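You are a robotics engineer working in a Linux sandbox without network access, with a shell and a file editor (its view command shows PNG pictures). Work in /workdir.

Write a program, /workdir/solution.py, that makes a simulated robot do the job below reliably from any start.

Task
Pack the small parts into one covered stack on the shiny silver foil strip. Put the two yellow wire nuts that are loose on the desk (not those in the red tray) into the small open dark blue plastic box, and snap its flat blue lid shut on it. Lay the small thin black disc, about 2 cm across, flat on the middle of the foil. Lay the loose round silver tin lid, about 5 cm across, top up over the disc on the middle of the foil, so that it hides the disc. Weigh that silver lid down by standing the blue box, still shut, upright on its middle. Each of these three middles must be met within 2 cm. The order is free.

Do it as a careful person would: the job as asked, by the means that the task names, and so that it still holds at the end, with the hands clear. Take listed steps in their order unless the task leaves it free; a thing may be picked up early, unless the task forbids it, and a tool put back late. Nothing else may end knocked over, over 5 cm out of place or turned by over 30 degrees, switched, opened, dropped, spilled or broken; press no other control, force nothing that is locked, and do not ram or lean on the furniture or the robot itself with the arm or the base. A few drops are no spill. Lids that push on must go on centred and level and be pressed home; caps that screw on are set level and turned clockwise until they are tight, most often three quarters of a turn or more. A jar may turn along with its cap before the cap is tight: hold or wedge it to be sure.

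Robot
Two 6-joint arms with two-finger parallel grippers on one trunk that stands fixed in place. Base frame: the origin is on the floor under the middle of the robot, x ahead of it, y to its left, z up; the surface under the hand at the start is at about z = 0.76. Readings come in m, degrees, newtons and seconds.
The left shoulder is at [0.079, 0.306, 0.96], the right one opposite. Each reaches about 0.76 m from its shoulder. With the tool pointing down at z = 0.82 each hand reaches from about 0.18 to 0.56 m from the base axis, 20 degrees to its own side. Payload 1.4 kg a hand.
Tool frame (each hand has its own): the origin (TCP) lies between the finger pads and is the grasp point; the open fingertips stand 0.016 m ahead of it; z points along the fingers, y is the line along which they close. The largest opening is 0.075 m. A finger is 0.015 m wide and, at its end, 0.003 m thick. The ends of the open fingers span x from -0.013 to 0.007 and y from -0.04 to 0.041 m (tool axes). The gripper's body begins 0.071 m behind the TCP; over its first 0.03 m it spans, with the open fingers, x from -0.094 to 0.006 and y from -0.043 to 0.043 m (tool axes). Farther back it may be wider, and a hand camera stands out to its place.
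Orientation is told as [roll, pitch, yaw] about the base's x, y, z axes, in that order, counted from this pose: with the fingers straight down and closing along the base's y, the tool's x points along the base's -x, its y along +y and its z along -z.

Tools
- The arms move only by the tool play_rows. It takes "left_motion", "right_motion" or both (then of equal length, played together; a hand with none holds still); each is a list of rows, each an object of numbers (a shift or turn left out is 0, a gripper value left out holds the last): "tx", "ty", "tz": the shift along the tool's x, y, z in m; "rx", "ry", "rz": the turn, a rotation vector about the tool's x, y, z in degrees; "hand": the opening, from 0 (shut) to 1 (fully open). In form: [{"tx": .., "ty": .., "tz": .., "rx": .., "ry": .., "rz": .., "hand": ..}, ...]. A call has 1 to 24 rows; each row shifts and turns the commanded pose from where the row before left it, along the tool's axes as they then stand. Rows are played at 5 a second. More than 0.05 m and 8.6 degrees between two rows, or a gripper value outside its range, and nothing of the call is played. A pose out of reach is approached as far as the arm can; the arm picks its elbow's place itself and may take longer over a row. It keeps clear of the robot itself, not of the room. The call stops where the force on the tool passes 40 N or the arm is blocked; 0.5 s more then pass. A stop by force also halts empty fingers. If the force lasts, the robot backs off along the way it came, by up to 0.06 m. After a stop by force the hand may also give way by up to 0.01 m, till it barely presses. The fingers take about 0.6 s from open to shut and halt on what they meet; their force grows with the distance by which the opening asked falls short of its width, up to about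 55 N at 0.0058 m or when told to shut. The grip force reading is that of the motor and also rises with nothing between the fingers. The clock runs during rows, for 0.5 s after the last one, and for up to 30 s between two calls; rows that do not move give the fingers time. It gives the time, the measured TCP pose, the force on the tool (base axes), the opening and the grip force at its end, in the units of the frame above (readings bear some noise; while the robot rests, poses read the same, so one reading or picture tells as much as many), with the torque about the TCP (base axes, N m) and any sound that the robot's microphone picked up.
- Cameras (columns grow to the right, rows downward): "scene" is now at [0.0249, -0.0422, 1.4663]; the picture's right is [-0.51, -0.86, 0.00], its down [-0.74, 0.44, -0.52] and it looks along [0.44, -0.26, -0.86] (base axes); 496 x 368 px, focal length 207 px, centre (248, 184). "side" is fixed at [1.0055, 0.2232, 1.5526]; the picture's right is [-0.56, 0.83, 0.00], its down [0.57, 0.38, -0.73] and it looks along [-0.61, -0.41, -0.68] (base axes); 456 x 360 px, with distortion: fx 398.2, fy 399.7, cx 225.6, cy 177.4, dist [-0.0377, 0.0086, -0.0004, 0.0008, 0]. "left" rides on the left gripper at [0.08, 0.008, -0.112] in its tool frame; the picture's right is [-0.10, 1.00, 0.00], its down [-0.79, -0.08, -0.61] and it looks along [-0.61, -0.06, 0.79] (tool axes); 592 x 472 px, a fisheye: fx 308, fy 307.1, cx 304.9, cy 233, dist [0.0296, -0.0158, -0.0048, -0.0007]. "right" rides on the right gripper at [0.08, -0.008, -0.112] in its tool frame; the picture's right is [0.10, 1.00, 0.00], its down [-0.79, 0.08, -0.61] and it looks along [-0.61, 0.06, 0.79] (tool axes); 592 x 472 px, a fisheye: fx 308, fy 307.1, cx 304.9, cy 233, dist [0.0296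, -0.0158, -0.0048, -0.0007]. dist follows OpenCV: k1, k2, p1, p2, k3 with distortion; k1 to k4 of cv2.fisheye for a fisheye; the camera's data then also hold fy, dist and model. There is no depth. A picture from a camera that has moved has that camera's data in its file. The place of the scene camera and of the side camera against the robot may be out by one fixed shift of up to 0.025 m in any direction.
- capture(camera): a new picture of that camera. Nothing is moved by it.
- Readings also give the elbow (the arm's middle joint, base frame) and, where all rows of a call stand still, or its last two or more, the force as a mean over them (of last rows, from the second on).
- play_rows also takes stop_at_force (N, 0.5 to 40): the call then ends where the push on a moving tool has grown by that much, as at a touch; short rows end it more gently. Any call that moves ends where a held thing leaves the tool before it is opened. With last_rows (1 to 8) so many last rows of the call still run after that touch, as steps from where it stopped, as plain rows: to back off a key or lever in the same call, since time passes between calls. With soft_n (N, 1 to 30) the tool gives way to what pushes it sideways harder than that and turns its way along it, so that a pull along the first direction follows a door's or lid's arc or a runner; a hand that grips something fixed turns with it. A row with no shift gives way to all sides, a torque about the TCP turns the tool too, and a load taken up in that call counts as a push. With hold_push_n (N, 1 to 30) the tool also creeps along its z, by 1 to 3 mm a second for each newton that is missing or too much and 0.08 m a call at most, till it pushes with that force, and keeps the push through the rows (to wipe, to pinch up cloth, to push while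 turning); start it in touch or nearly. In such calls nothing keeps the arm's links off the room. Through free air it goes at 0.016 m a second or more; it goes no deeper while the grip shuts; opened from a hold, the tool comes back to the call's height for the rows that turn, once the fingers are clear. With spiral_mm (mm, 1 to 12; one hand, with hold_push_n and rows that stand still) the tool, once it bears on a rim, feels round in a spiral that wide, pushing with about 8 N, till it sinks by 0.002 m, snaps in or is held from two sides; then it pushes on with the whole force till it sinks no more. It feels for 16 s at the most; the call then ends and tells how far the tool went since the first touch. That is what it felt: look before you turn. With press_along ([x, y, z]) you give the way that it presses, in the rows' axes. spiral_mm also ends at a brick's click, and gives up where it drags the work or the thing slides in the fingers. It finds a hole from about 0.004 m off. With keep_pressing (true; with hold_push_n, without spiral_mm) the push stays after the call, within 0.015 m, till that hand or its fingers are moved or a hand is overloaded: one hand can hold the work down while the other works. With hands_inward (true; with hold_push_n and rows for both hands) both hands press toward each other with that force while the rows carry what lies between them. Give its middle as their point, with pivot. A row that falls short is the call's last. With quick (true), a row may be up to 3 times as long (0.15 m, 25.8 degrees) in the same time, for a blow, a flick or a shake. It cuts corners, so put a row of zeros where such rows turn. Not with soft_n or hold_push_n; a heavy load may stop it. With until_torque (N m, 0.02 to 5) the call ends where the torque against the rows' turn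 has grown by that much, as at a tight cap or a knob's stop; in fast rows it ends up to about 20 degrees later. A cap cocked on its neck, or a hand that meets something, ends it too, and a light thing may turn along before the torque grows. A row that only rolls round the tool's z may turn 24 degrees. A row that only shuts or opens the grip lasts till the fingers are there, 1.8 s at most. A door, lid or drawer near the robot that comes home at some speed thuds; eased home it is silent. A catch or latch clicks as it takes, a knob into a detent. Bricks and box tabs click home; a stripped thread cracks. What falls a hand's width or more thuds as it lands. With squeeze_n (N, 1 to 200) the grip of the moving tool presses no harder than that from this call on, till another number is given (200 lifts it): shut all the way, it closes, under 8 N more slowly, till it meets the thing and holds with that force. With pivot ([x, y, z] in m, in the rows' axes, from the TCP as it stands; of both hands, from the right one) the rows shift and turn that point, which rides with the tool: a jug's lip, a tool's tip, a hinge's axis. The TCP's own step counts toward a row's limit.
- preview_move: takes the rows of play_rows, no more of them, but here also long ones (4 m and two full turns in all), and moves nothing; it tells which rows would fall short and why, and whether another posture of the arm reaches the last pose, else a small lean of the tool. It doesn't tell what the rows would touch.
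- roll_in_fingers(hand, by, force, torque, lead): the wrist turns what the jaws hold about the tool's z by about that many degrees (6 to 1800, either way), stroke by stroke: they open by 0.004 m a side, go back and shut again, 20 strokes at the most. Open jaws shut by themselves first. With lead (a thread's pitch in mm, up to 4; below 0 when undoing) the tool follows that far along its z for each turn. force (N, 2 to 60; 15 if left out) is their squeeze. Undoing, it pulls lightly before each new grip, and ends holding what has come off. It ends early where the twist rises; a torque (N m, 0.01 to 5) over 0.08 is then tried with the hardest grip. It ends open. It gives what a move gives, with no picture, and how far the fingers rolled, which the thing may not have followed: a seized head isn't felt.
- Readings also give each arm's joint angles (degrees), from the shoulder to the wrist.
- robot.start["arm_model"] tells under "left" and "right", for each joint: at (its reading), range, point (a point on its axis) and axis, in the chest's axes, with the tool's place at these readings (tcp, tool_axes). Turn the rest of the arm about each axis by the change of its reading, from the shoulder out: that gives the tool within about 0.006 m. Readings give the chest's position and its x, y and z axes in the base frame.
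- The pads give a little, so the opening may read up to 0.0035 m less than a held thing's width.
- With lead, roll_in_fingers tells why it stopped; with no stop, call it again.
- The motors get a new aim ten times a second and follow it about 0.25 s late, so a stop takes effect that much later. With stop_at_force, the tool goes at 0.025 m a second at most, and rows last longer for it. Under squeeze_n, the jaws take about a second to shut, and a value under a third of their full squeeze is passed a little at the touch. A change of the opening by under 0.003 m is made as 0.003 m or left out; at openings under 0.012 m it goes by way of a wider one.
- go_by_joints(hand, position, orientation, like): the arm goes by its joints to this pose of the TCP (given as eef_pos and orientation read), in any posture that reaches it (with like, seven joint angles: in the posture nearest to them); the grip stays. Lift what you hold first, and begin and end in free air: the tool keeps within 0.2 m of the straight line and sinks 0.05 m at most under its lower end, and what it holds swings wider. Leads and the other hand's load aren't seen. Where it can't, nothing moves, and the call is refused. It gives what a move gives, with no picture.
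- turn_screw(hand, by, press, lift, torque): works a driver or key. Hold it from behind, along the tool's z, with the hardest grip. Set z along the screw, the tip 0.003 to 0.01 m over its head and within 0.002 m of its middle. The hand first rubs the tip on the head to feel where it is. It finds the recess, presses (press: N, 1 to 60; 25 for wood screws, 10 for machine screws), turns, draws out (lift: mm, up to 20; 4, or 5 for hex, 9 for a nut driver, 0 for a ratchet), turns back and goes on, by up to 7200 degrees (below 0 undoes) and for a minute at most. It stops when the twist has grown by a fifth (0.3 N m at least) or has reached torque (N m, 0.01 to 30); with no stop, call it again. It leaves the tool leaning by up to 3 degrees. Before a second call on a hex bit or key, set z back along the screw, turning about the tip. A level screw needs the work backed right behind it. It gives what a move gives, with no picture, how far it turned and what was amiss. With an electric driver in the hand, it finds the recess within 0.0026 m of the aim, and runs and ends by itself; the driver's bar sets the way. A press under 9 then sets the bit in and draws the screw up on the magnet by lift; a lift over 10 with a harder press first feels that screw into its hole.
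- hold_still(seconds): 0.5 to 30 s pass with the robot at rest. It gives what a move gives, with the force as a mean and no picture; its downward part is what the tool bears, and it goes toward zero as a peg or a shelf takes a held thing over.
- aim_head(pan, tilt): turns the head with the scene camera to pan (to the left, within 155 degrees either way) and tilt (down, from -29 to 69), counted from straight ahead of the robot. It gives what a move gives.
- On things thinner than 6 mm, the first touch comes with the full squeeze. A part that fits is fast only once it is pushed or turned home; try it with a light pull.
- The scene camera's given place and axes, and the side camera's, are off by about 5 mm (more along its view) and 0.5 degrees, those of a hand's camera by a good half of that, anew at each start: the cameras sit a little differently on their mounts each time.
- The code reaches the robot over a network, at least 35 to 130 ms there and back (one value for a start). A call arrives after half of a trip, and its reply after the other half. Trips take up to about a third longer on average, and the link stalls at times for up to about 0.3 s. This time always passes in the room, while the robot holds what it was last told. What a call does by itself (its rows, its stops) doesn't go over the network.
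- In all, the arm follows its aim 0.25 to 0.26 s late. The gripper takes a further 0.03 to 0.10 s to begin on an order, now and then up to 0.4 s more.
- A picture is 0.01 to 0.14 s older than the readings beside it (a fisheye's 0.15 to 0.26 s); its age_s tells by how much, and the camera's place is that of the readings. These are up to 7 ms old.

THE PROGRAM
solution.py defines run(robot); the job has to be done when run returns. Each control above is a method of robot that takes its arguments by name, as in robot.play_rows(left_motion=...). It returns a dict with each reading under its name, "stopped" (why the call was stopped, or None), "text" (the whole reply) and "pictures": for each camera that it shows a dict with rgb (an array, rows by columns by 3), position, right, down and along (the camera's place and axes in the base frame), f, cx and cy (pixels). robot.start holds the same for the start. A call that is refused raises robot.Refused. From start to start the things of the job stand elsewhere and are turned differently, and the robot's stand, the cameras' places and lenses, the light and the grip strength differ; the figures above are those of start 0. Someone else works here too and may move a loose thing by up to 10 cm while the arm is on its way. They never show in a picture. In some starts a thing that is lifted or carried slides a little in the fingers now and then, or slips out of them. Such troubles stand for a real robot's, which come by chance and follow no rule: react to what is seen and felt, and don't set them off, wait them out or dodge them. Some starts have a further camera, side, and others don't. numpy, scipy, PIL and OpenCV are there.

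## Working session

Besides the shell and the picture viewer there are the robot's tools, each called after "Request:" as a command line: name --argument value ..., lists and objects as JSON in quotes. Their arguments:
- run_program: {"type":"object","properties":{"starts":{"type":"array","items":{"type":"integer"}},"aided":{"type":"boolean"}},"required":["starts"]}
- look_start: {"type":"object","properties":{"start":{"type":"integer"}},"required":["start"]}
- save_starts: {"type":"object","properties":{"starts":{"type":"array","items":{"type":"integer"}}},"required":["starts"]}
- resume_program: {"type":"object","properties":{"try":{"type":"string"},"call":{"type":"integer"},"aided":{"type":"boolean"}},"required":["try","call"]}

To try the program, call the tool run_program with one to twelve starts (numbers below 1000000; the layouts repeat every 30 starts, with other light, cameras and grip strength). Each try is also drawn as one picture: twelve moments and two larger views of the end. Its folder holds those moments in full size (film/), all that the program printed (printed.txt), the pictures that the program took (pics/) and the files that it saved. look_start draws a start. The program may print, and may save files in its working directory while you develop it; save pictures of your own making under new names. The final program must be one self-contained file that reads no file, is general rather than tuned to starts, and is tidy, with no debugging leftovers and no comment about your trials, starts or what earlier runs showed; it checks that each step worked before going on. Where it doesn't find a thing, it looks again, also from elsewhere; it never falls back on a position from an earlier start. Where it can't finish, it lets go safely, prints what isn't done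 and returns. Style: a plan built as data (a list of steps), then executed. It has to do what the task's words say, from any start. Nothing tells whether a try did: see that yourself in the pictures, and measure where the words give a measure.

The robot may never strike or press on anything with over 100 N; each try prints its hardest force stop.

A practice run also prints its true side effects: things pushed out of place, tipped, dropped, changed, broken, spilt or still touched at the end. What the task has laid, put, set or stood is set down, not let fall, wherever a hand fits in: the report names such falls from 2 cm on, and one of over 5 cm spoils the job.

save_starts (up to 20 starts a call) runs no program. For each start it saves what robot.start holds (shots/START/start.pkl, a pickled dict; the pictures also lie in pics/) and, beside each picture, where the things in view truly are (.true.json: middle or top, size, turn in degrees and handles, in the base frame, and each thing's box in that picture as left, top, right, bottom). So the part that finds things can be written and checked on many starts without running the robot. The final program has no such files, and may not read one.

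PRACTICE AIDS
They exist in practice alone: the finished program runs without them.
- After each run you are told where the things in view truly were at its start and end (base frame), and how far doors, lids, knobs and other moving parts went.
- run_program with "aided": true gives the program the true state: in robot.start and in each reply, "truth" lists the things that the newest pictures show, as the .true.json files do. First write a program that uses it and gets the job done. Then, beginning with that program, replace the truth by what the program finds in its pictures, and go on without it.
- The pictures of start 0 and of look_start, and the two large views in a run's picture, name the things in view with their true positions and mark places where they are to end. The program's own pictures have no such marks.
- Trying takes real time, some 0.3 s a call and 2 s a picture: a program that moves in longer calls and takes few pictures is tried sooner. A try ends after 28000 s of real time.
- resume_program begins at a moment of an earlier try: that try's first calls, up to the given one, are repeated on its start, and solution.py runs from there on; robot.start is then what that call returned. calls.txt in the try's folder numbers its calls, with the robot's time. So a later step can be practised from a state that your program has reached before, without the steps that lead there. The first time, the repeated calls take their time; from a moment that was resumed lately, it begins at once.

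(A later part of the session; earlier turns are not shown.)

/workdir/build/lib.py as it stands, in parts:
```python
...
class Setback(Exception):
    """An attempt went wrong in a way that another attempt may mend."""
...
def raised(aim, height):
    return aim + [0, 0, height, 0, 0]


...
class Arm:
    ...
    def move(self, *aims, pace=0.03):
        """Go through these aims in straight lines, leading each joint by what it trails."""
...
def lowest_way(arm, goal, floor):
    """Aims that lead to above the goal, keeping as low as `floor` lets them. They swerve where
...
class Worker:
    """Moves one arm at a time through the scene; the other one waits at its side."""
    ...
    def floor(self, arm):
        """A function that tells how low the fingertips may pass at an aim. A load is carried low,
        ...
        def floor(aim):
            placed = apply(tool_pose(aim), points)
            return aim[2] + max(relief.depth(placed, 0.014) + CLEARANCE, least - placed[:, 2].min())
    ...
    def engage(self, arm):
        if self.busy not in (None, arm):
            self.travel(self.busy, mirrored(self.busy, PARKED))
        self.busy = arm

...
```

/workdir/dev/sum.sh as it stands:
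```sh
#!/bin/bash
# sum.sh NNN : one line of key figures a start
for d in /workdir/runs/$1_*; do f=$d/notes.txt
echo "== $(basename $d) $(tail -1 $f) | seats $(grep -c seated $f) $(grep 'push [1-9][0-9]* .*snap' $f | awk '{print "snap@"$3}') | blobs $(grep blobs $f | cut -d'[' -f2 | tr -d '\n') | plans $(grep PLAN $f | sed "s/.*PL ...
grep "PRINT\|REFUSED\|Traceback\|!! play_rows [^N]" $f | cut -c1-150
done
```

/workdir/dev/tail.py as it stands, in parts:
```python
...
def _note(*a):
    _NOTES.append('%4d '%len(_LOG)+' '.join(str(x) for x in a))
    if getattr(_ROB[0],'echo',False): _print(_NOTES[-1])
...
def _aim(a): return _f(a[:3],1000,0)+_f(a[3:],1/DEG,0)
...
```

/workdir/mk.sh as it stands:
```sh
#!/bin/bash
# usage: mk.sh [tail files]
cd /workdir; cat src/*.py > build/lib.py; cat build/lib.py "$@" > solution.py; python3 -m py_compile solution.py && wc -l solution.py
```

Request:
run_program --starts '[26,27,28,29,30,31,32,33]' --aided true

```text
start 26: the program ran to its end; ended at 332 s after 230 calls; force stops 0; side effects: none; picture: runs/023_start26/film.png
truly, at the start (base frame, m): yellow wire nut middle [0.384, 0.064, 0.769], turned 133.0 degrees; blue pill box middle [0.371, -0.049, 0.781], turned -90.0 degrees; yellow wire nut middle [0.382, 0.016, 0.769], turned 29.0 degrees; lens cap middle [0.31, 0.14, 0.763], turned 104.0 degrees; antistatic bag middle [0.234, -0.14, 0.767], its own corners [[0.213, -0.066, 0.761], [0.217, -0.214, 0.76], [0.254, -0.212, 0.771], [0.25, -0.067, 0.774]], 100% lying open; wide screw tin lid middle [0.22, -0.01, 0.765], turned -90.0 degrees; blue pill box lid middle [0.32, -0.18, 0.763], turned -90.0 degrees; loyalty card middle [0.474, 0.064, 0.76], turned -101.0 degrees; screw bag middle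 [0.495, -0.111, 0.765], its own corners [[0.448, -0.125, 0.765], [0.509, -0.158, 0.764], [0.54, -0.099, 0.765], [0.481, -0.067, 0.766]], 100% lying open; mounting screw middle [0.493, -0.103, 0.763], turned 6.0 degrees; mounting screw middle [0.497, -0.113, 0.763], turned 13.0 degrees; mounting screw middle [0.502, -0.122, 0.762], turned 18.0 degrees; black patch cable middle [0.433, 0.291, 0.763]; plastic vial middle [0.513, 0.158, 0.764], turned -86.0 degrees; desk display middle [0.516, 0.245, 0.81], turned -34.0 degrees; white dimmer knob middle [0.542, -0.024, 0.814], turned to -0.0 degrees (shut 0.0, open 300.0)
truly, at the end (base frame, m): yellow wire nut middle [0.24, -0.128, 0.783], turned 43.0 degrees; blue pill box middle [0.232, -0.137, 0.791], turned -136.0 degrees; yellow wire nut middle [0.222, -0.148, 0.783], turned 14.0 degrees; lens cap middle [0.232, -0.141, 0.764], turned 77.0 degrees; antistatic bag middle [0.232, -0.141, 0.762], its own corners [[0.208, -0.068, 0.765], [0.214, -0.215, 0.765], [0.252, -0.214, 0.767], [0.247, -0.067, 0.765]], 100% lying open; wide screw tin lid middle [0.231, -0.139, 0.765], turned -75.0 degrees; narrow screw tin lid middle [0.25, 0.45, 0.793], turned -90.0 degrees; narrow screw tin middle [0.25, 0.45, 0.777], turned -90.0 degrees; wide screw tin middle [0.357, 0.421, 0.779], turned -145.0 degrees; black patch cable middle [0.433, 0.291, 0.763]; patch cable plug middle [0.441, 0.525, 0.763], turned 165.0 degrees; extension cord middle [0.47, -0.403, 0.764]; blue pill box lid middle [0.232, -0.137, 0.815], turned -136.0 degrees; desk display middle [0.516, 0.245, 0.81], turned -34.0 degrees; extension cord middle [0.51, -0.266, 0.766]; extension cord socket middle [0.542, -0.494, 0.772], turned 20.0 degrees
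truly, parts that move: white dimmer knob turns from 0 (shut) to 300 (open) degrees: -0 at the start, -0 to -0 on the way, -0 at the end; clamp strap slides from 2 (shut) to 0 (open) mm: 0.1 at the start, 0.1 to 0.1 on the way, 0.1 at the end; second plate screw turns from 1080 (shut) to 0 (open) degrees: 1080 at the start, 1080 to 1080 on the way, 1080 at the end; near clamp screw turns from 720 (shut) to 0 (open) degrees: 0 at the start, 0 to 0 on the way, 0 at the end; first plate screw turns from 1080 (shut) to 0 (open) degrees: 1080 at the start, 1080 to 1080 on the way, 1080 at the end

start 27: the program ran to its end; ended at 298 s after 222 calls; force stops 0; side effects: none; picture: runs/023_start27/film.png
truly, at the start (base frame, m): yellow wire nut middle [0.282, 0.003, 0.769], turned 145.0 degrees; blue pill box middle [0.36, -0.1, 0.781], turned -90.0 degrees; yellow wire nut middle [0.37, 0.056, 0.769], turned -102.0 degrees; lens cap middle [0.28, -0.093, 0.763], turned -163.0 degrees; antistatic bag middle [0.234, -0.19, 0.767], its own corners [[0.213, -0.116, 0.761], [0.217, -0.264, 0.76], [0.254, -0.262, 0.771], [0.25, -0.117, 0.774]], 100% lying open; wide screw tin lid middle [0.22, -0.06, 0.765], turned -90.0 degrees; blue pill box lid middle [0.32, -0.23, 0.763], turned -90.0 degrees; screw bag middle [0.495, -0.161, 0.765], its own corners [[0.448, -0.175, 0.765], [0.509, -0.208, 0.764], [0.54, -0.149, 0.765], [0.481, -0.117, 0.766]], 100% lying open; wide screw tin middle [0.275, 0.301, 0.779], turned 124.0 degrees; white dimmer knob middle [0.542, -0.074, 0.814], turned to -0.0 degrees (shut 0.0, open 300.0); white dimmer middle [0.542, -0.074, 0.793], turned -82.0 degrees; black patch cable middle [0.433, 0.241, 0.763]; white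 metal box middle [0.543, -0.082, 0.78], turned -82.0 degrees; loyalty card middle [0.474, 0.014, 0.76], turned -101.0 degrees; extension cord middle [0.51, -0.316, 0.766]; long screwdriver middle [0.574, -0.22, 0.771], turned 67.0 degrees
truly, at the end (base frame, m): yellow wire nut middle [0.244, -0.179, 0.783], turned 115.0 degrees; blue pill box middle [0.231, -0.187, 0.791], turned -150.0 degrees; yellow wire nut middle [0.214, -0.195, 0.783], turned -114.0 degrees; lens cap middle [0.235, -0.187, 0.764], turned 151.0 degrees; antistatic bag middle [0.235, -0.189, 0.762], its own corners [[0.213, -0.115, 0.767], [0.213, -0.262, 0.763], [0.252, -0.262, 0.766], [0.253, -0.116, 0.767]], 100% lying open; wide screw tin lid middle [0.23, -0.191, 0.765], turned -89.0 degrees; narrow screw tin lid middle [0.25, 0.4, 0.793], turned -90.0 degrees; narrow screw tin middle [0.25, 0.4, 0.777], turned -90.0 degrees; wide screw tin middle [0.275, 0.301, 0.779], turned 124.0 degrees; blue pill box lid middle [0.231, -0.187, 0.815], turned -150.0 degrees; patch cable plug middle [0.441, 0.475, 0.763], turned 165.0 degrees; extension cord middle [0.47, -0.453, 0.764]; black patch cable middle [0.433, 0.241, 0.763]; extension cord middle [0.51, -0.316, 0.766]; extension cord socket middle [0.542, -0.544, 0.772], turned 20.0 degrees; long screwdriver middle [0.574, -0.22, 0.771], turned 67.0 degrees
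truly, parts that move: white dimmer knob turns from 0 (shut) to 300 (open) degrees: -0 at the start, -0 to -0 on the way, -0 at the end; clamp strap slides from 2 (shut) to 0 (open) mm: 0.1 at the start, 0.1 to 0.1 on the way, 0.1 at the end; first plate screw turns from 1080 (shut) to 0 (open) degrees: 1080 at the start, 1080 to 1080 on the way, 1080 at the end; second plate screw turns from 1080 (shut) to 0 (open) degrees: 1080 at the start, 1080 to 1080 on the way, 1080 at the end; near clamp screw turns from 720 (shut) to 0 (open) degrees: 0 at the start, 0 to 0 on the way, 0 at the end

start 28: the program ran to its end; ended at 320 s after 220 calls; force stops 0; side effects: none; picture: runs/023_start28/film.png
truly, at the start (base frame, m): yellow wire nut middle [0.325, 0.177, 0.769], turned -15.0 degrees; blue pill box middle [0.312, -0.053, 0.781], turned -90.0 degrees; yellow wire nut middle [0.296, 0.069, 0.769], turned -111.0 degrees; lens cap middle [0.269, 0.006, 0.763], turned -1.0 degrees; antistatic bag middle [0.234, -0.14, 0.767], its own corners [[0.213, -0.066, 0.761], [0.217, -0.214, 0.76], [0.254, -0.212, 0.771], [0.25, -0.067, 0.774]], 100% lying open; wide screw tin lid middle [0.22, -0.01, 0.765], turned -90.0 degrees; blue pill box lid middle [0.32, -0.18, 0.763], turned -90.0 degrees; screw bag middle [0.495, -0.111, 0.765], its own corners [[0.448, -0.125, 0.765], [0.509, -0.158, 0.764], [0.54, -0.099, 0.765], [0.481, -0.067, 0.766]], 100% lying open; black patch cable middle [0.433, 0.291, 0.763]; wide screw tin middle [0.317, 0.364, 0.779], turned -56.0 degrees; loyalty card middle [0.474, 0.064, 0.76], turned -101.0 degrees; desk display middle [0.516, 0.245, 0.81], turned -34.0 degrees; white dimmer knob middle [0.542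, -0.024, 0.814], turned to -0.0 degrees (shut 0.0, open 300.0); plastic vial middle [0.513, 0.158, 0.764], turned -86.0 degrees; white dimmer middle [0.542, -0.024, 0.793], turned -82.0 degrees; extension cord middle [0.51, -0.266, 0.766]
truly, at the end (base frame, m): yellow wire nut middle [0.244, -0.128, 0.783], turned -121.0 degrees; blue pill box middle [0.236, -0.136, 0.791], turned -134.0 degrees; yellow wire nut middle [0.231, -0.145, 0.783], turned 154.0 degrees; lens cap middle [0.236, -0.136, 0.764], turned -75.0 degrees; antistatic bag middle [0.236, -0.139, 0.762], its own corners [[0.211, -0.066, 0.765], [0.218, -0.213, 0.764], [0.257, -0.211, 0.767], [0.25, -0.065, 0.765]], 100% lying open; wide screw tin lid middle [0.235, -0.137, 0.765], turned -78.0 degrees; narrow screw tin lid middle [0.25, 0.45, 0.793], turned -90.0 degrees; narrow screw tin middle [0.25, 0.45, 0.777], turned -90.0 degrees; wide screw tin middle [0.317, 0.364, 0.779], turned -56.0 degrees; extension cord middle [0.47, -0.403, 0.764]; black patch cable middle [0.433, 0.291, 0.763]; patch cable plug middle [0.441, 0.525, 0.763], turned 165.0 degrees; blue pill box lid middle [0.236, -0.136, 0.815], turned -134.0 degrees; extension cord middle [0.51, -0.266, 0.766]; extension cord socket middle [0.542, -0.494, 0.772], turned 20.0 degrees; desk display middle [0.516, 0.245, 0.81], turned -34.0 degrees
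truly, parts that move: white dimmer knob turns from 0 (shut) to 300 (open) degrees: -0 at the start, -0 to -0 on the way, -0 at the end; clamp strap slides from 2 (shut) to 0 (open) mm: 0.1 at the start, 0.1 to 0.1 on the way, 0.1 at the end; second plate screw turns from 1080 (shut) to 0 (open) degrees: 1080 at the start, 1080 to 1080 on the way, 1080 at the end; near clamp screw turns from 720 (shut) to 0 (open) degrees: 0 at the start, 0 to 0 on the way, 0 at the end; first plate screw turns from 1080 (shut) to 0 (open) degrees: 1080 at the start, 1080 to 1080 on the way, 1080 at the end

start 29: the program ran to its end; ended at 317 s after 229 calls; force stops 0; side effects: none; picture: runs/023_start29/film.png
truly, at the start (base frame, m): yellow wire nut middle [0.571, 0.047, 0.769], turned -92.0 degrees; blue pill box middle [0.31, -0.078, 0.781], turned -135.0 degrees; yellow wire nut middle [0.452, 0.011, 0.769], turned -127.0 degrees; lens cap middle [0.323, -0.158, 0.763], turned -40.0 degrees; antistatic bag middle [0.208, -0.123, 0.767], its own corners [[0.245, -0.056, 0.761], [0.144, -0.163, 0.76], [0.171, -0.188, 0.771], [0.271, -0.083, 0.774]], 100% lying open; wide screw tin lid middle [0.29, -0.021, 0.765], turned -135.0 degrees; blue pill box lid middle [0.24, -0.212, 0.763], turned -135.0 degrees; screw bag middle [0.413, -0.287, 0.765], its own corners [[0.37, -0.264, 0.765], [0.389, -0.33, 0.764], [0.453, -0.31, 0.765], [0.434, -0.246, 0.766]], 100% lying open; extension cord middle [0.314, -0.408, 0.766]; long screwdriver middle [0.427, -0.385, 0.771], turned 22.0 degrees; clamp strap middle [0.467, -0.313, 0.785], slid to 0.0001 (shut 0.002, open 0.0); white dimmer knob middle [0.508, -0.259, 0.814], turned to -0.0 degrees (shut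 0.0, open 300.0); white dimmer middle [0.508, -0.259, 0.793], turned -127.0 degrees; wire stripper middle [0.421, -0.422, 0.765], turned 23.0 degrees; white metal box middle [0.503, -0.265, 0.78], turned -127.0 degrees; wire stripper handle middle [0.408, -0.449, 0.765], turned to 0.0 degrees (shut 0.0, open 18.0)
truly, at the end (base frame, m): yellow wire nut middle [0.196, -0.122, 0.783], turned 37.0 degrees; blue pill box middle [0.214, -0.118, 0.791], turned -150.0 degrees; yellow wire nut middle [0.223, -0.109, 0.779], turned -73.0 degrees; lens cap middle [0.21, -0.122, 0.764], turned -1.0 degrees; antistatic bag middle [0.211, -0.123, 0.762], its own corners [[0.246, -0.055, 0.765], [0.145, -0.161, 0.765], [0.173, -0.188, 0.767], [0.274, -0.082, 0.765]], 100% lying open; wide screw tin lid middle [0.211, -0.12, 0.765], turned 151.0 degrees; extension cord middle [0.314, -0.408, 0.766]; long screwdriver middle [0.427, -0.385, 0.771], turned 22.0 degrees; extension cord middle [0.189, -0.476, 0.764]; wire stripper middle [0.421, -0.422, 0.765], turned 23.0 degrees; wire stripper handle middle [0.408, -0.449, 0.765], turned to 0.0 degrees (shut 0.0, open 18.0); spinner wheel middle [0.408, -0.501, 0.767], turned to -0.0 degrees (shut 0.0, open 360.0); fidget spinner middle [0.408, -0.501, 0.767], turned -31.0 degrees; mounting screw middle [0.41, -0.3, 0.762], turned -27.0 degrees; screw bag middle [0.413, -0.287, 0.765], its own corners [[0.37, -0.264, 0.765], [0.389, -0.33, 0.764], [0.453, -0.31, 0.765], [0.434, -0.246, 0.766]], 100% lying open; mounting screw middle [0.413, -0.29, 0.763], turned -32.0 degrees
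truly, parts that move: clamp strap slides from 2 (shut) to 0 (open) mm: 0.1 at the start, 0.1 to 0.1 on the way, 0.1 at the end; white dimmer knob turns from 0 (shut) to 300 (open) degrees: -0 at the start, -0 to -0 on the way, -0 at the end; wire stripper handle turns from 0 (shut) to 18 (open) degrees: 0 at the start, 0 to 0 on the way, 0 at the end; spinner wheel turns from 0 (shut) to 360 (open) degrees: -0 at the start, -0 to -0 on the way, -0 at the end; second plate screw turns from 1080 (shut) to 0 (open) degrees: 1080 at the start, 1080 to 1080 on the way, 1080 at the end; first plate screw turns from 1080 (shut) to 0 (open) degrees: 1080 at the start, 1080 to 1080 on the way, 1080 at the end; near clamp screw turns from 720 (shut) to 0 (open) degrees: 0 at the start, 0 to 0 on the way, 0 at the end; far clamp screw turns from 720 (shut) to 0 (open) degrees: 0 at the start, 0 to 0 on the way, 0 at the end

start 30: the program ran to its end; ended at 300 s after 223 calls; force stops 0; side effects: none; picture: runs/023_start30/film.png
truly, at the start (base frame, m): yellow wire nut middle [0.392, 0.072, 0.769], turned -41.0 degrees; blue pill box middle [0.376, -0.158, 0.781], turned -135.0 degrees; yellow wire nut middle [0.291, -0.127, 0.769], turned -74.0 degrees; lens cap middle [0.326, -0.078, 0.763], turned -115.0 degrees; antistatic bag middle [0.208, -0.123, 0.767], its own corners [[0.245, -0.056, 0.761], [0.144, -0.163, 0.76], [0.171, -0.188, 0.771], [0.271, -0.083, 0.774]], 100% lying open; wide screw tin lid middle [0.29, -0.021, 0.765], turned -135.0 degrees; blue pill box lid middle [0.24, -0.212, 0.763], turned -135.0 degrees; screw bag middle [0.413, -0.287, 0.765], its own corners [[0.37, -0.264, 0.765], [0.389, -0.33, 0.764], [0.453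, -0.31, 0.765], [0.434, -0.246, 0.766]], 100% lying open; extension cord middle [0.314, -0.408, 0.766]; mounting screw middle [0.41, -0.3, 0.762], turned -27.0 degrees; mounting screw middle [0.413, -0.29, 0.763], turned -32.0 degrees; mounting screw middle [0.417, -0.28, 0.763], turned -39.0 degrees; long screwdriver middle [0.427, -0.385, 0.771], turned 22.0 degrees; clamp strap middle [0.467, -0.313, 0.785], slid to 0.0001 (shut 0.002, open 0.0); white dimmer knob middle [0.508, -0.259, 0.814], turned to -0.0 degrees (shut 0.0, open 300.0); wide screw tin middle [0.456, 0.238, 0.779], turned 149.0 degrees
truly, at the end (base frame, m): yellow wire nut middle [0.204, -0.117, 0.779], turned -45.0 degrees; blue pill box middle [0.213, -0.12, 0.791], turned -151.0 degrees; lens cap middle [0.207, -0.13, 0.764], turned 162.0 degrees; antistatic bag middle [0.211, -0.126, 0.762], its own corners [[0.246, -0.058, 0.766], [0.145, -0.165, 0.765], [0.173, -0.191, 0.767], [0.274, -0.085, 0.765]], 100% lying open; wide screw tin lid middle [0.212, -0.121, 0.765], turned -166.0 degrees; extension cord middle [0.314, -0.408, 0.766]; long screwdriver middle [0.427, -0.385, 0.771], turned 22.0 degrees; extension cord middle [0.189, -0.476, 0.764]; wire stripper middle [0.421, -0.422, 0.765], turned 23.0 degrees; wire stripper handle middle [0.408, -0.449, 0.765], turned to 0.0 degrees (shut 0.0, open 18.0); spinner wheel middle [0.408, -0.501, 0.767], turned to -0.0 degrees (shut 0.0, open 360.0); fidget spinner middle [0.408, -0.501, 0.767], turned -31.0 degrees; screw bag middle [0.413, -0.287, 0.765], its own corners [[0.37, -0.264, 0.765], [0.389, -0.33, 0.764], [0.453, -0.31, 0.765], [0.434, -0.246, 0.766]], 100% lying open; blue wire spool middle [0.407, -0.551, 0.78], turned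 -135.0 degrees; cord label card middle [0.361, -0.564, 0.76], its own corners [[0.361, -0.515, 0.76], [0.311, -0.558, 0.76], [0.36, -0.614, 0.76], [0.41, -0.57, 0.76]], 100% lying open; extension cord socket middle [0.176, -0.591, 0.772], turned -25.0 degrees
truly, parts that move: clamp strap slides from 2 (shut) to 0 (open) mm: 0.1 at the start, 0.1 to 0.1 on the way, 0.1 at the end; white dimmer knob turns from 0 (shut) to 300 (open) degrees: -0 at the start, -0 to -0 on the way, -0 at the end; wire stripper handle turns from 0 (shut) to 18 (open) degrees: 0 at the start, 0 to 0 on the way, 0 at the end; spinner wheel turns from 0 (shut) to 360 (open) degrees: -0 at the start, -0 to -0 on the way, -0 at the end; second plate screw turns from 1080 (shut) to 0 (open) degrees: 1080 at the start, 1080 to 1080 on the way, 1080 at the end; first plate screw turns from 1080 (shut) to 0 (open) degrees: 1080 at the start, 1080 to 1080 on the way, 1080 at the end; near clamp screw turns from 720 (shut) to 0 (open) degrees: 0 at the start, 0 to 0 on the way, 0 at the end; far clamp screw turns from 720 (shut) to 0 (open) degrees: 0 at the start, 0 to 0 on the way, 0 at the end

start 31: the program ran to its end; ended at 330 s after 243 calls; force stops 0; side effects: none; picture: runs/023_start31/film.png
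truly, at the start (base frame, m): yellow wire nut middle [0.301, 0.32, 0.769], turned -107.0 degrees; blue pill box middle [0.305, 0.06, 0.781], turned -90.0 degrees; yellow wire nut middle [0.345, 0.009, 0.769], turned 29.0 degrees; lens cap middle [0.192, 0.218, 0.763], turned 81.0 degrees; antistatic bag middle [0.234, -0.04, 0.767], its own corners [[0.213, 0.034, 0.761], [0.217, -0.114, 0.76], [0.254, -0.112, 0.771], [0.25, 0.033, 0.774]], 100% lying open; wide screw tin lid middle [0.22, 0.09, 0.765], turned -90.0 degrees; blue pill box lid middle [0.32, -0.08, 0.763], turned -90.0 degrees; black patch cable middle [0.433, 0.391, 0.763]; desk display middle [0.516, 0.345, 0.81], turned -34.0 degrees; narrow screw tin lid middle [0.25, 0.55, 0.793], turned -90.0 degrees; screw bag middle [0.495, -0.011, 0.765], its own corners [[0.448, -0.025, 0.765], [0.509, -0.058, 0.764], [0.54, 0.001, 0.765], [0.481, 0.033, 0.766]], 100% lying open; plastic vial middle [0.513, 0.258, 0.764], turned -86.0 degrees; narrow screw tin middle [0.25, 0.55, 0.777], turned -90.0 degrees; loyalty card middle [0.474, 0.164, 0.76], turned -101.0 degrees; white dimmer knob middle [0.542, 0.076, 0.814], turned to -0.0 degrees (shut 0.0, open 300.0); white dimmer middle [0.542, 0.076, 0.793], turned -82.0 degrees
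truly, at the end (base frame, m): yellow wire nut middle [0.244, -0.024, 0.783], turned 120.0 degrees; blue pill box middle [0.236, -0.036, 0.791], turned -121.0 degrees; yellow wire nut middle [0.23, -0.048, 0.783], turned -47.0 degrees; lens cap middle [0.233, -0.042, 0.764], turned 21.0 degrees; antistatic bag middle [0.236, -0.041, 0.762], its own corners [[0.213, 0.032, 0.765], [0.216, -0.115, 0.764], [0.255, -0.114, 0.767], [0.252, 0.033, 0.765]], 100% lying open; wide screw tin lid middle [0.235, -0.037, 0.765], turned -45.0 degrees; narrow screw tin lid middle [0.25, 0.55, 0.793], turned -90.0 degrees; narrow screw tin middle [0.25, 0.55, 0.777], turned -90.0 degrees; black patch cable middle [0.433, 0.391, 0.763]; desk display middle [0.516, 0.345, 0.81], turned -34.0 degrees; extension cord middle [0.47, -0.303, 0.764]; string light bundle middle [0.496, -0.562, 0.782], turned -78.0 degrees; extension cord socket middle [0.542, -0.394, 0.772], turned 20.0 degrees; plastic vial middle [0.513, 0.258, 0.764], turned -86.0 degrees; loyalty card middle [0.474, 0.164, 0.76], turned -101.0 degrees; patch cable plug middle [0.561, 0.271, 0.763], turned 86.0 degrees
truly, parts that move: white dimmer knob turns from 0 (shut) to 300 (open) degrees: -0 at the start, -0 to -0 on the way, -0 at the end; clamp strap slides from 2 (shut) to 0 (open) mm: 0.1 at the start, 0.1 to 0.1 on the way, 0.1 at the end; near clamp screw turns from 720 (shut) to 0 (open) degrees: 0 at the start, 0 to 0 on the way, 0 at the end; first plate screw turns from 1080 (shut) to 0 (open) degrees: 1080 at the start, 1080 to 1080 on the way, 1080 at the end; second plate screw turns from 1080 (shut) to 0 (open) degrees: 1080 at the start, 1080 to 1080 on the way, 1080 at the end; far clamp screw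 turns from 720 (shut) to 0 (open) degrees: 0 at the start, 0 to 0 on the way, 0 at the end
Setback: the first wire nut has moved

start 32: the program ran to its end; ended at 301 s after 218 calls; force stops 0; side effects: none; picture: runs/023_start32/film.png
truly, at the start (base frame, m): yellow wire nut middle [0.378, 0.223, 0.769], turned 170.0 degrees; blue pill box middle [0.328, -0.029, 0.781], turned -90.0 degrees; yellow wire nut middle [0.308, 0.09, 0.769], turned -121.0 degrees; lens cap middle [0.253, 0.14, 0.763], turned -17.0 degrees; antistatic bag middle [0.234, -0.14, 0.767], its own corners [[0.213, -0.066, 0.761], [0.217, -0.214, 0.76], [0.254, -0.212, 0.771], [0.25, -0.067, 0.774]], 100% lying open; wide screw tin lid middle [0.22, -0.01, 0.765], turned -90.0 degrees; blue pill box lid middle [0.32, -0.18, 0.763], turned -90.0 degrees; black patch cable middle [0.433, 0.291, 0.763]; desk display middle [0.516, 0.245, 0.81], turned -34.0 degrees; loyalty card middle [0.474, 0.064, 0.76], turned -101.0 degrees; screw bag middle [0.495, -0.111, 0.765], its own corners [[0.448, -0.125, 0.765], [0.509, -0.158, 0.764], [0.54, -0.099, 0.765], [0.481, -0.067, 0.766]], 100% lying open; plastic vial middle [0.513, 0.159, 0.764], turned -86.0 degrees; white dimmer knob middle [0.542, -0.024, 0.814], turned to -0.0 degrees (shut 0.0, open 300.0); narrow screw tin lid middle [0.25, 0.45, 0.793], turned -90.0 degrees; white dimmer middle [0.542, -0.024, 0.793], turned -82.0 degrees; narrow screw tin middle [0.25, 0.45, 0.777], turned -90.0 degrees
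truly, at the end (base frame, m): yellow wire nut middle [0.244, -0.127, 0.783], turned 51.0 degrees; blue pill box middle [0.236, -0.136, 0.791], turned -134.0 degrees; yellow wire nut middle [0.223, -0.148, 0.783], turned 150.0 degrees; lens cap middle [0.233, -0.138, 0.764], turned 13.0 degrees; antistatic bag middle [0.237, -0.14, 0.762], its own corners [[0.213, -0.066, 0.765], [0.217, -0.213, 0.764], [0.256, -0.212, 0.767], [0.252, -0.066, 0.765]], 100% lying open; wide screw tin lid middle [0.235, -0.137, 0.765], turned -74.0 degrees; narrow screw tin lid middle [0.25, 0.45, 0.793], turned -90.0 degrees; narrow screw tin middle [0.25, 0.45, 0.777], turned -90.0 degrees; wide screw tin middle [0.353, 0.463, 0.779], turned -48.0 degrees; extension cord middle [0.47, -0.403, 0.764]; black patch cable middle [0.433, 0.291, 0.763]; patch cable plug middle [0.441, 0.525, 0.763], turned 165.0 degrees; blue pill box lid middle [0.236, -0.136, 0.815], turned -134.0 degrees; extension cord middle [0.51, -0.266, 0.766]; desk display middle [0.516, 0.245, 0.81], turned -34.0 degrees; extension cord socket middle [0.542, -0.493, 0.772], turned 20.0 degrees
truly, parts that move: white dimmer knob turns from 0 (shut) to 300 (open) degrees: -0 at the start, -0 to -0 on the way, -0 at the end; clamp strap slides from 2 (shut) to 0 (open) mm: 0.1 at the start, 0.1 to 0.1 on the way, 0.1 at the end; second plate screw turns from 1080 (shut) to 0 (open) degrees: 1080 at the start, 1080 to 1080 on the way, 1080 at the end; near clamp screw turns from 720 (shut) to 0 (open) degrees: 0 at the start, 0 to 0 on the way, 0 at the end; first plate screw turns from 1080 (shut) to 0 (open) degrees: 1080 at the start, 1080 to 1080 on the way, 1080 at the end

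start 33: the program ran to its end; ended at 322 s after 225 calls; force stops 0; side effects: none; picture: runs/023_start33/film.png
truly, at the start (base frame, m): yellow wire nut middle [0.31, 0.19, 0.769], turned 159.0 degrees; blue pill box middle [0.357, -0.072, 0.781], turned -90.0 degrees; yellow wire nut middle [0.354, 0.078, 0.769], turned -69.0 degrees; lens cap middle [0.297, 0.119, 0.763], turned 17.0 degrees; antistatic bag middle [0.234, -0.14, 0.767], its own corners [[0.213, -0.066, 0.761], [0.217, -0.214, 0.76], [0.254, -0.212, 0.771], [0.25, -0.067, 0.774]], 100% lying open; wide screw tin lid middle [0.22, -0.01, 0.765], turned -90.0 degrees; blue pill box lid middle [0.32, -0.18, 0.763], turned -90.0 degrees; black patch cable middle [0.433, 0.291, 0.763]; desk display middle [0.516, 0.245, 0.81], turned -34.0 degrees; plastic vial middle [0.513, 0.158, 0.764], turned -86.0 degrees; loyalty card middle [0.474, 0.064, 0.76], turned -101.0 degrees; wide screw tin middle [0.332, 0.43, 0.779], turned 104.0 degrees; narrow screw tin lid middle [0.25, 0.45, 0.793], turned -90.0 degrees; screw bag middle [0.495, -0.111, 0.765], its own corners [[0.448, -0.125, 0.765], [0.509, -0.158, 0.764], [0.54, -0.099, 0.765], [0.481, -0.067, 0.766]], 100% lying open; patch cable plug middle [0.561, 0.171, 0.763], turned 86.0 degrees; mounting screw middle [0.493, -0.103, 0.763], turned 6.0 degrees
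truly, at the end (base frame, m): yellow wire nut middle [0.243, -0.124, 0.783], turned 67.0 degrees; blue pill box middle [0.233, -0.133, 0.791], turned -135.0 degrees; yellow wire nut middle [0.234, -0.138, 0.779], turned 133.0 degrees; lens cap middle [0.233, -0.133, 0.764], turned -67.0 degrees; antistatic bag middle [0.232, -0.136, 0.762], its own corners [[0.209, -0.063, 0.765], [0.213, -0.21, 0.764], [0.252, -0.209, 0.767], [0.248, -0.062, 0.765]], 100% lying open; wide screw tin lid middle [0.231, -0.135, 0.765], turned -90.0 degrees; narrow screw tin lid middle [0.25, 0.45, 0.793], turned -90.0 degrees; narrow screw tin middle [0.25, 0.45, 0.777], turned -90.0 degrees; wide screw tin middle [0.332, 0.43, 0.779], turned 104.0 degrees; black patch cable middle [0.433, 0.291, 0.763]; extension cord middle [0.47, -0.403, 0.764]; patch cable plug middle [0.441, 0.525, 0.763], turned 165.0 degrees; blue pill box lid middle [0.233, -0.133, 0.815], turned -135.0 degrees; desk display middle [0.516, 0.245, 0.81], turned -34.0 degrees; extension cord middle [0.51, -0.266, 0.766]; extension cord socket middle [0.542, -0.494, 0.772], turned 20.0 degrees
truly, parts that move: white dimmer knob turns from 0 (shut) to 300 (open) degrees: -0 at the start, -0 to -0 on the way, -0 at the end; clamp strap slides from 2 (shut) to 0 (open) mm: 0.1 at the start, 0.1 to 0.1 on the way, 0.1 at the end; second plate screw turns from 1080 (shut) to 0 (open) degrees: 1080 at the start, 1080 to 1080 on the way, 1080 at the end; near clamp screw turns from 720 (shut) to 0 (open) degrees: 0 at the start, 0 to 0 on the way, 0 at the end; first plate screw turns from 1080 (shut) to 0 (open) degrees: 1080 at the start, 1080 to 1080 on the way, 1080 at the end
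```

```bash
cd /workdir && dev/sum.sh 023 | cut -c1-220; grep truth runs/023_start30/notes.txt | sed -n '7,9p' | cut -c1-220; cat > dev/drop.py <<'E'

# ======== development: let go of loads in mid-carry, to exercise the recovery
_CAP=1000
_DROPS={'first wire nut':0.5,'second wire nut':0.5,'blue lid':0.8,'black disc':0.6,'tin lid':0.6,'blue box':1.0}
_D={}
_travel=Worker.travel
def _travel2(w,arm,goal):
    hold=w.scene.hold
    if 'rng' not in _D: _D['rng']=np.random.default_rng(zlib.crc32(repr((w.robot.start['left_eef_pos'],w.robot.start['right_eef_pos'])).encode())+_SEED)
    rng=_D['rng']
    if hold and hold.arm is arm:
        if hold.thing.name not in _D: _D[hold.thing.name]=[int(rng.integers(2)),rng.random()] if rng.random()<_DROPS[hold.thing.name] else [-1,0]
        d=_D[hold.thing.name];d[0]-=1
        if d[0]==-1:
            w.engage(arm);way=lowest_way(arm,goal,w.floor(arm));k=1+int(d[1]*(len(way)-1))
            if way[0][2] > arm.aim[2] + 0.002: arm.move(raised(arm.aim, 0.002), way[0], pace=0.012)
            rt=arm.rows_through
            def rows(poses):
                r=rt(poses);r[max(0,len(r)-2)]['hand']=min(1,(hold.span+0.012)/0.075);return r
            if k>12: arm.move(*way[1:k-8],pace=0.025)
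            arm.rows_through=rows
            _note('DROP',hold.thing.name,_aim(way[k]))
            try: arm.move(*way[(k-8 if k>12 else 1):k+1],pace=0.025)
            finally: del arm.rows_through
            arm.astray=True;arm.reply['stopped']='the held thing left the tool'
            raise Setback('dropped')
    return _travel(w,arm,goal)
Worker.travel=_travel2
_SEED=0
E
./mk.sh dev/tail.py dev/drop.py
```

```text
== 023_start26  230 real 517 cpu 38 | seats 1 snap@16 | blobs 87]109 112] | plans n:l0(0.1) n:r0(0.1) lid:r0(0.4) disc:l0(0.0) tin:r0(1.2) box:r0(0.3) 
== 023_start27  222 real 427 cpu 35 | seats 1 snap@16 | blobs 106]108 115] | plans n:r12(0.8) n:r0(0.0) lid:r0(0.4) disc:r0(0.5) tin:r0(1.1) box:r0(0.3) 
== 023_start28  220 real 454 cpu 35 | seats 1 snap@16 | blobs 91]104  88] | plans n:l0(0.0) n:l0(0.0) lid:r0(0.4) disc:r12(2.8) tin:r0(1.2) box:r0(0.3) 
== 023_start29  229 real 498 cpu 39 | seats 1 snap@16 | blobs 101]105 185] | plans n:l24(1.7) n:r12(0.8) lid:r0(0.1) disc:r0(0.2) tin:r0(0.2) box:r0(0.4) 
== 023_start30  223 real 493 cpu 39 | seats 1 snap@16 | blobs 171]176 115] | plans n:r12(0.8) n:r0(0.0) lid:r0(0.1) disc:r0(0.3) tin:r0(0.0) box:r0(0.1) 
== 023_start31  243 real 509 cpu 41 | seats 1 snap@16 | blobs 87]117  85] | plans n:l0(0.0) n:l0(0.0) n:l0(0.0) lid:l0(0.2) disc:l-12(1.0) tin:r0(1.3) box:r0(0.2) 
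  76 PRINT Setback: the first wire nut has moved
== 023_start32  218 real 421 cpu 37 | seats 1 snap@16 | blobs 85]115  86] | plans n:l0(0.0) n:l0(0.0) lid:r0(0.4) disc:r0(0.3) tin:r0(1.2) box:r0(0.2) 
== 023_start33  225 real 452 cpu 38 | seats 1 snap@16 | blobs 91]297] | plans n:l0(0.0) n:r12(0.8) lid:r0(0.4) disc:r0(0.3) tin:r-12(1.9) box:r0(0.3) 
 130      truth wire nut[369 -158 769]y-35.0t96 pill box[376 -158 781]y-135.0t0 lens cap[326 -78 763]y-115.0t0 atic bag[208 -123 767]yNonetNone  tin lid[290 -21 765]y-135.0t0  box lid[240 -212 763]y-135.0t0
 138      truth wire nut[369 -158 769]y-35.0t96 pill box[376 -158 781]y-135.0t0 wire nut[387 -148 773]y-60.0t0 lens cap[326 -78 763]y-115.0t0 atic bag[208 -123 767]yNonetNone  tin lid[290 -21 765]y-135.0t0  box lid[362 -
 150      truth wire nut[369 -158 769]y-35.0t96 pill box[376 -158 781]y-135.0t0 lens cap[326 -78 763]y-115.0t0 atic bag[208 -123 767]yNonetNone  tin lid[290 -21 765]y-135.0t0  box lid[376 -158 805]y-135.0t0
1868 solution.py
```

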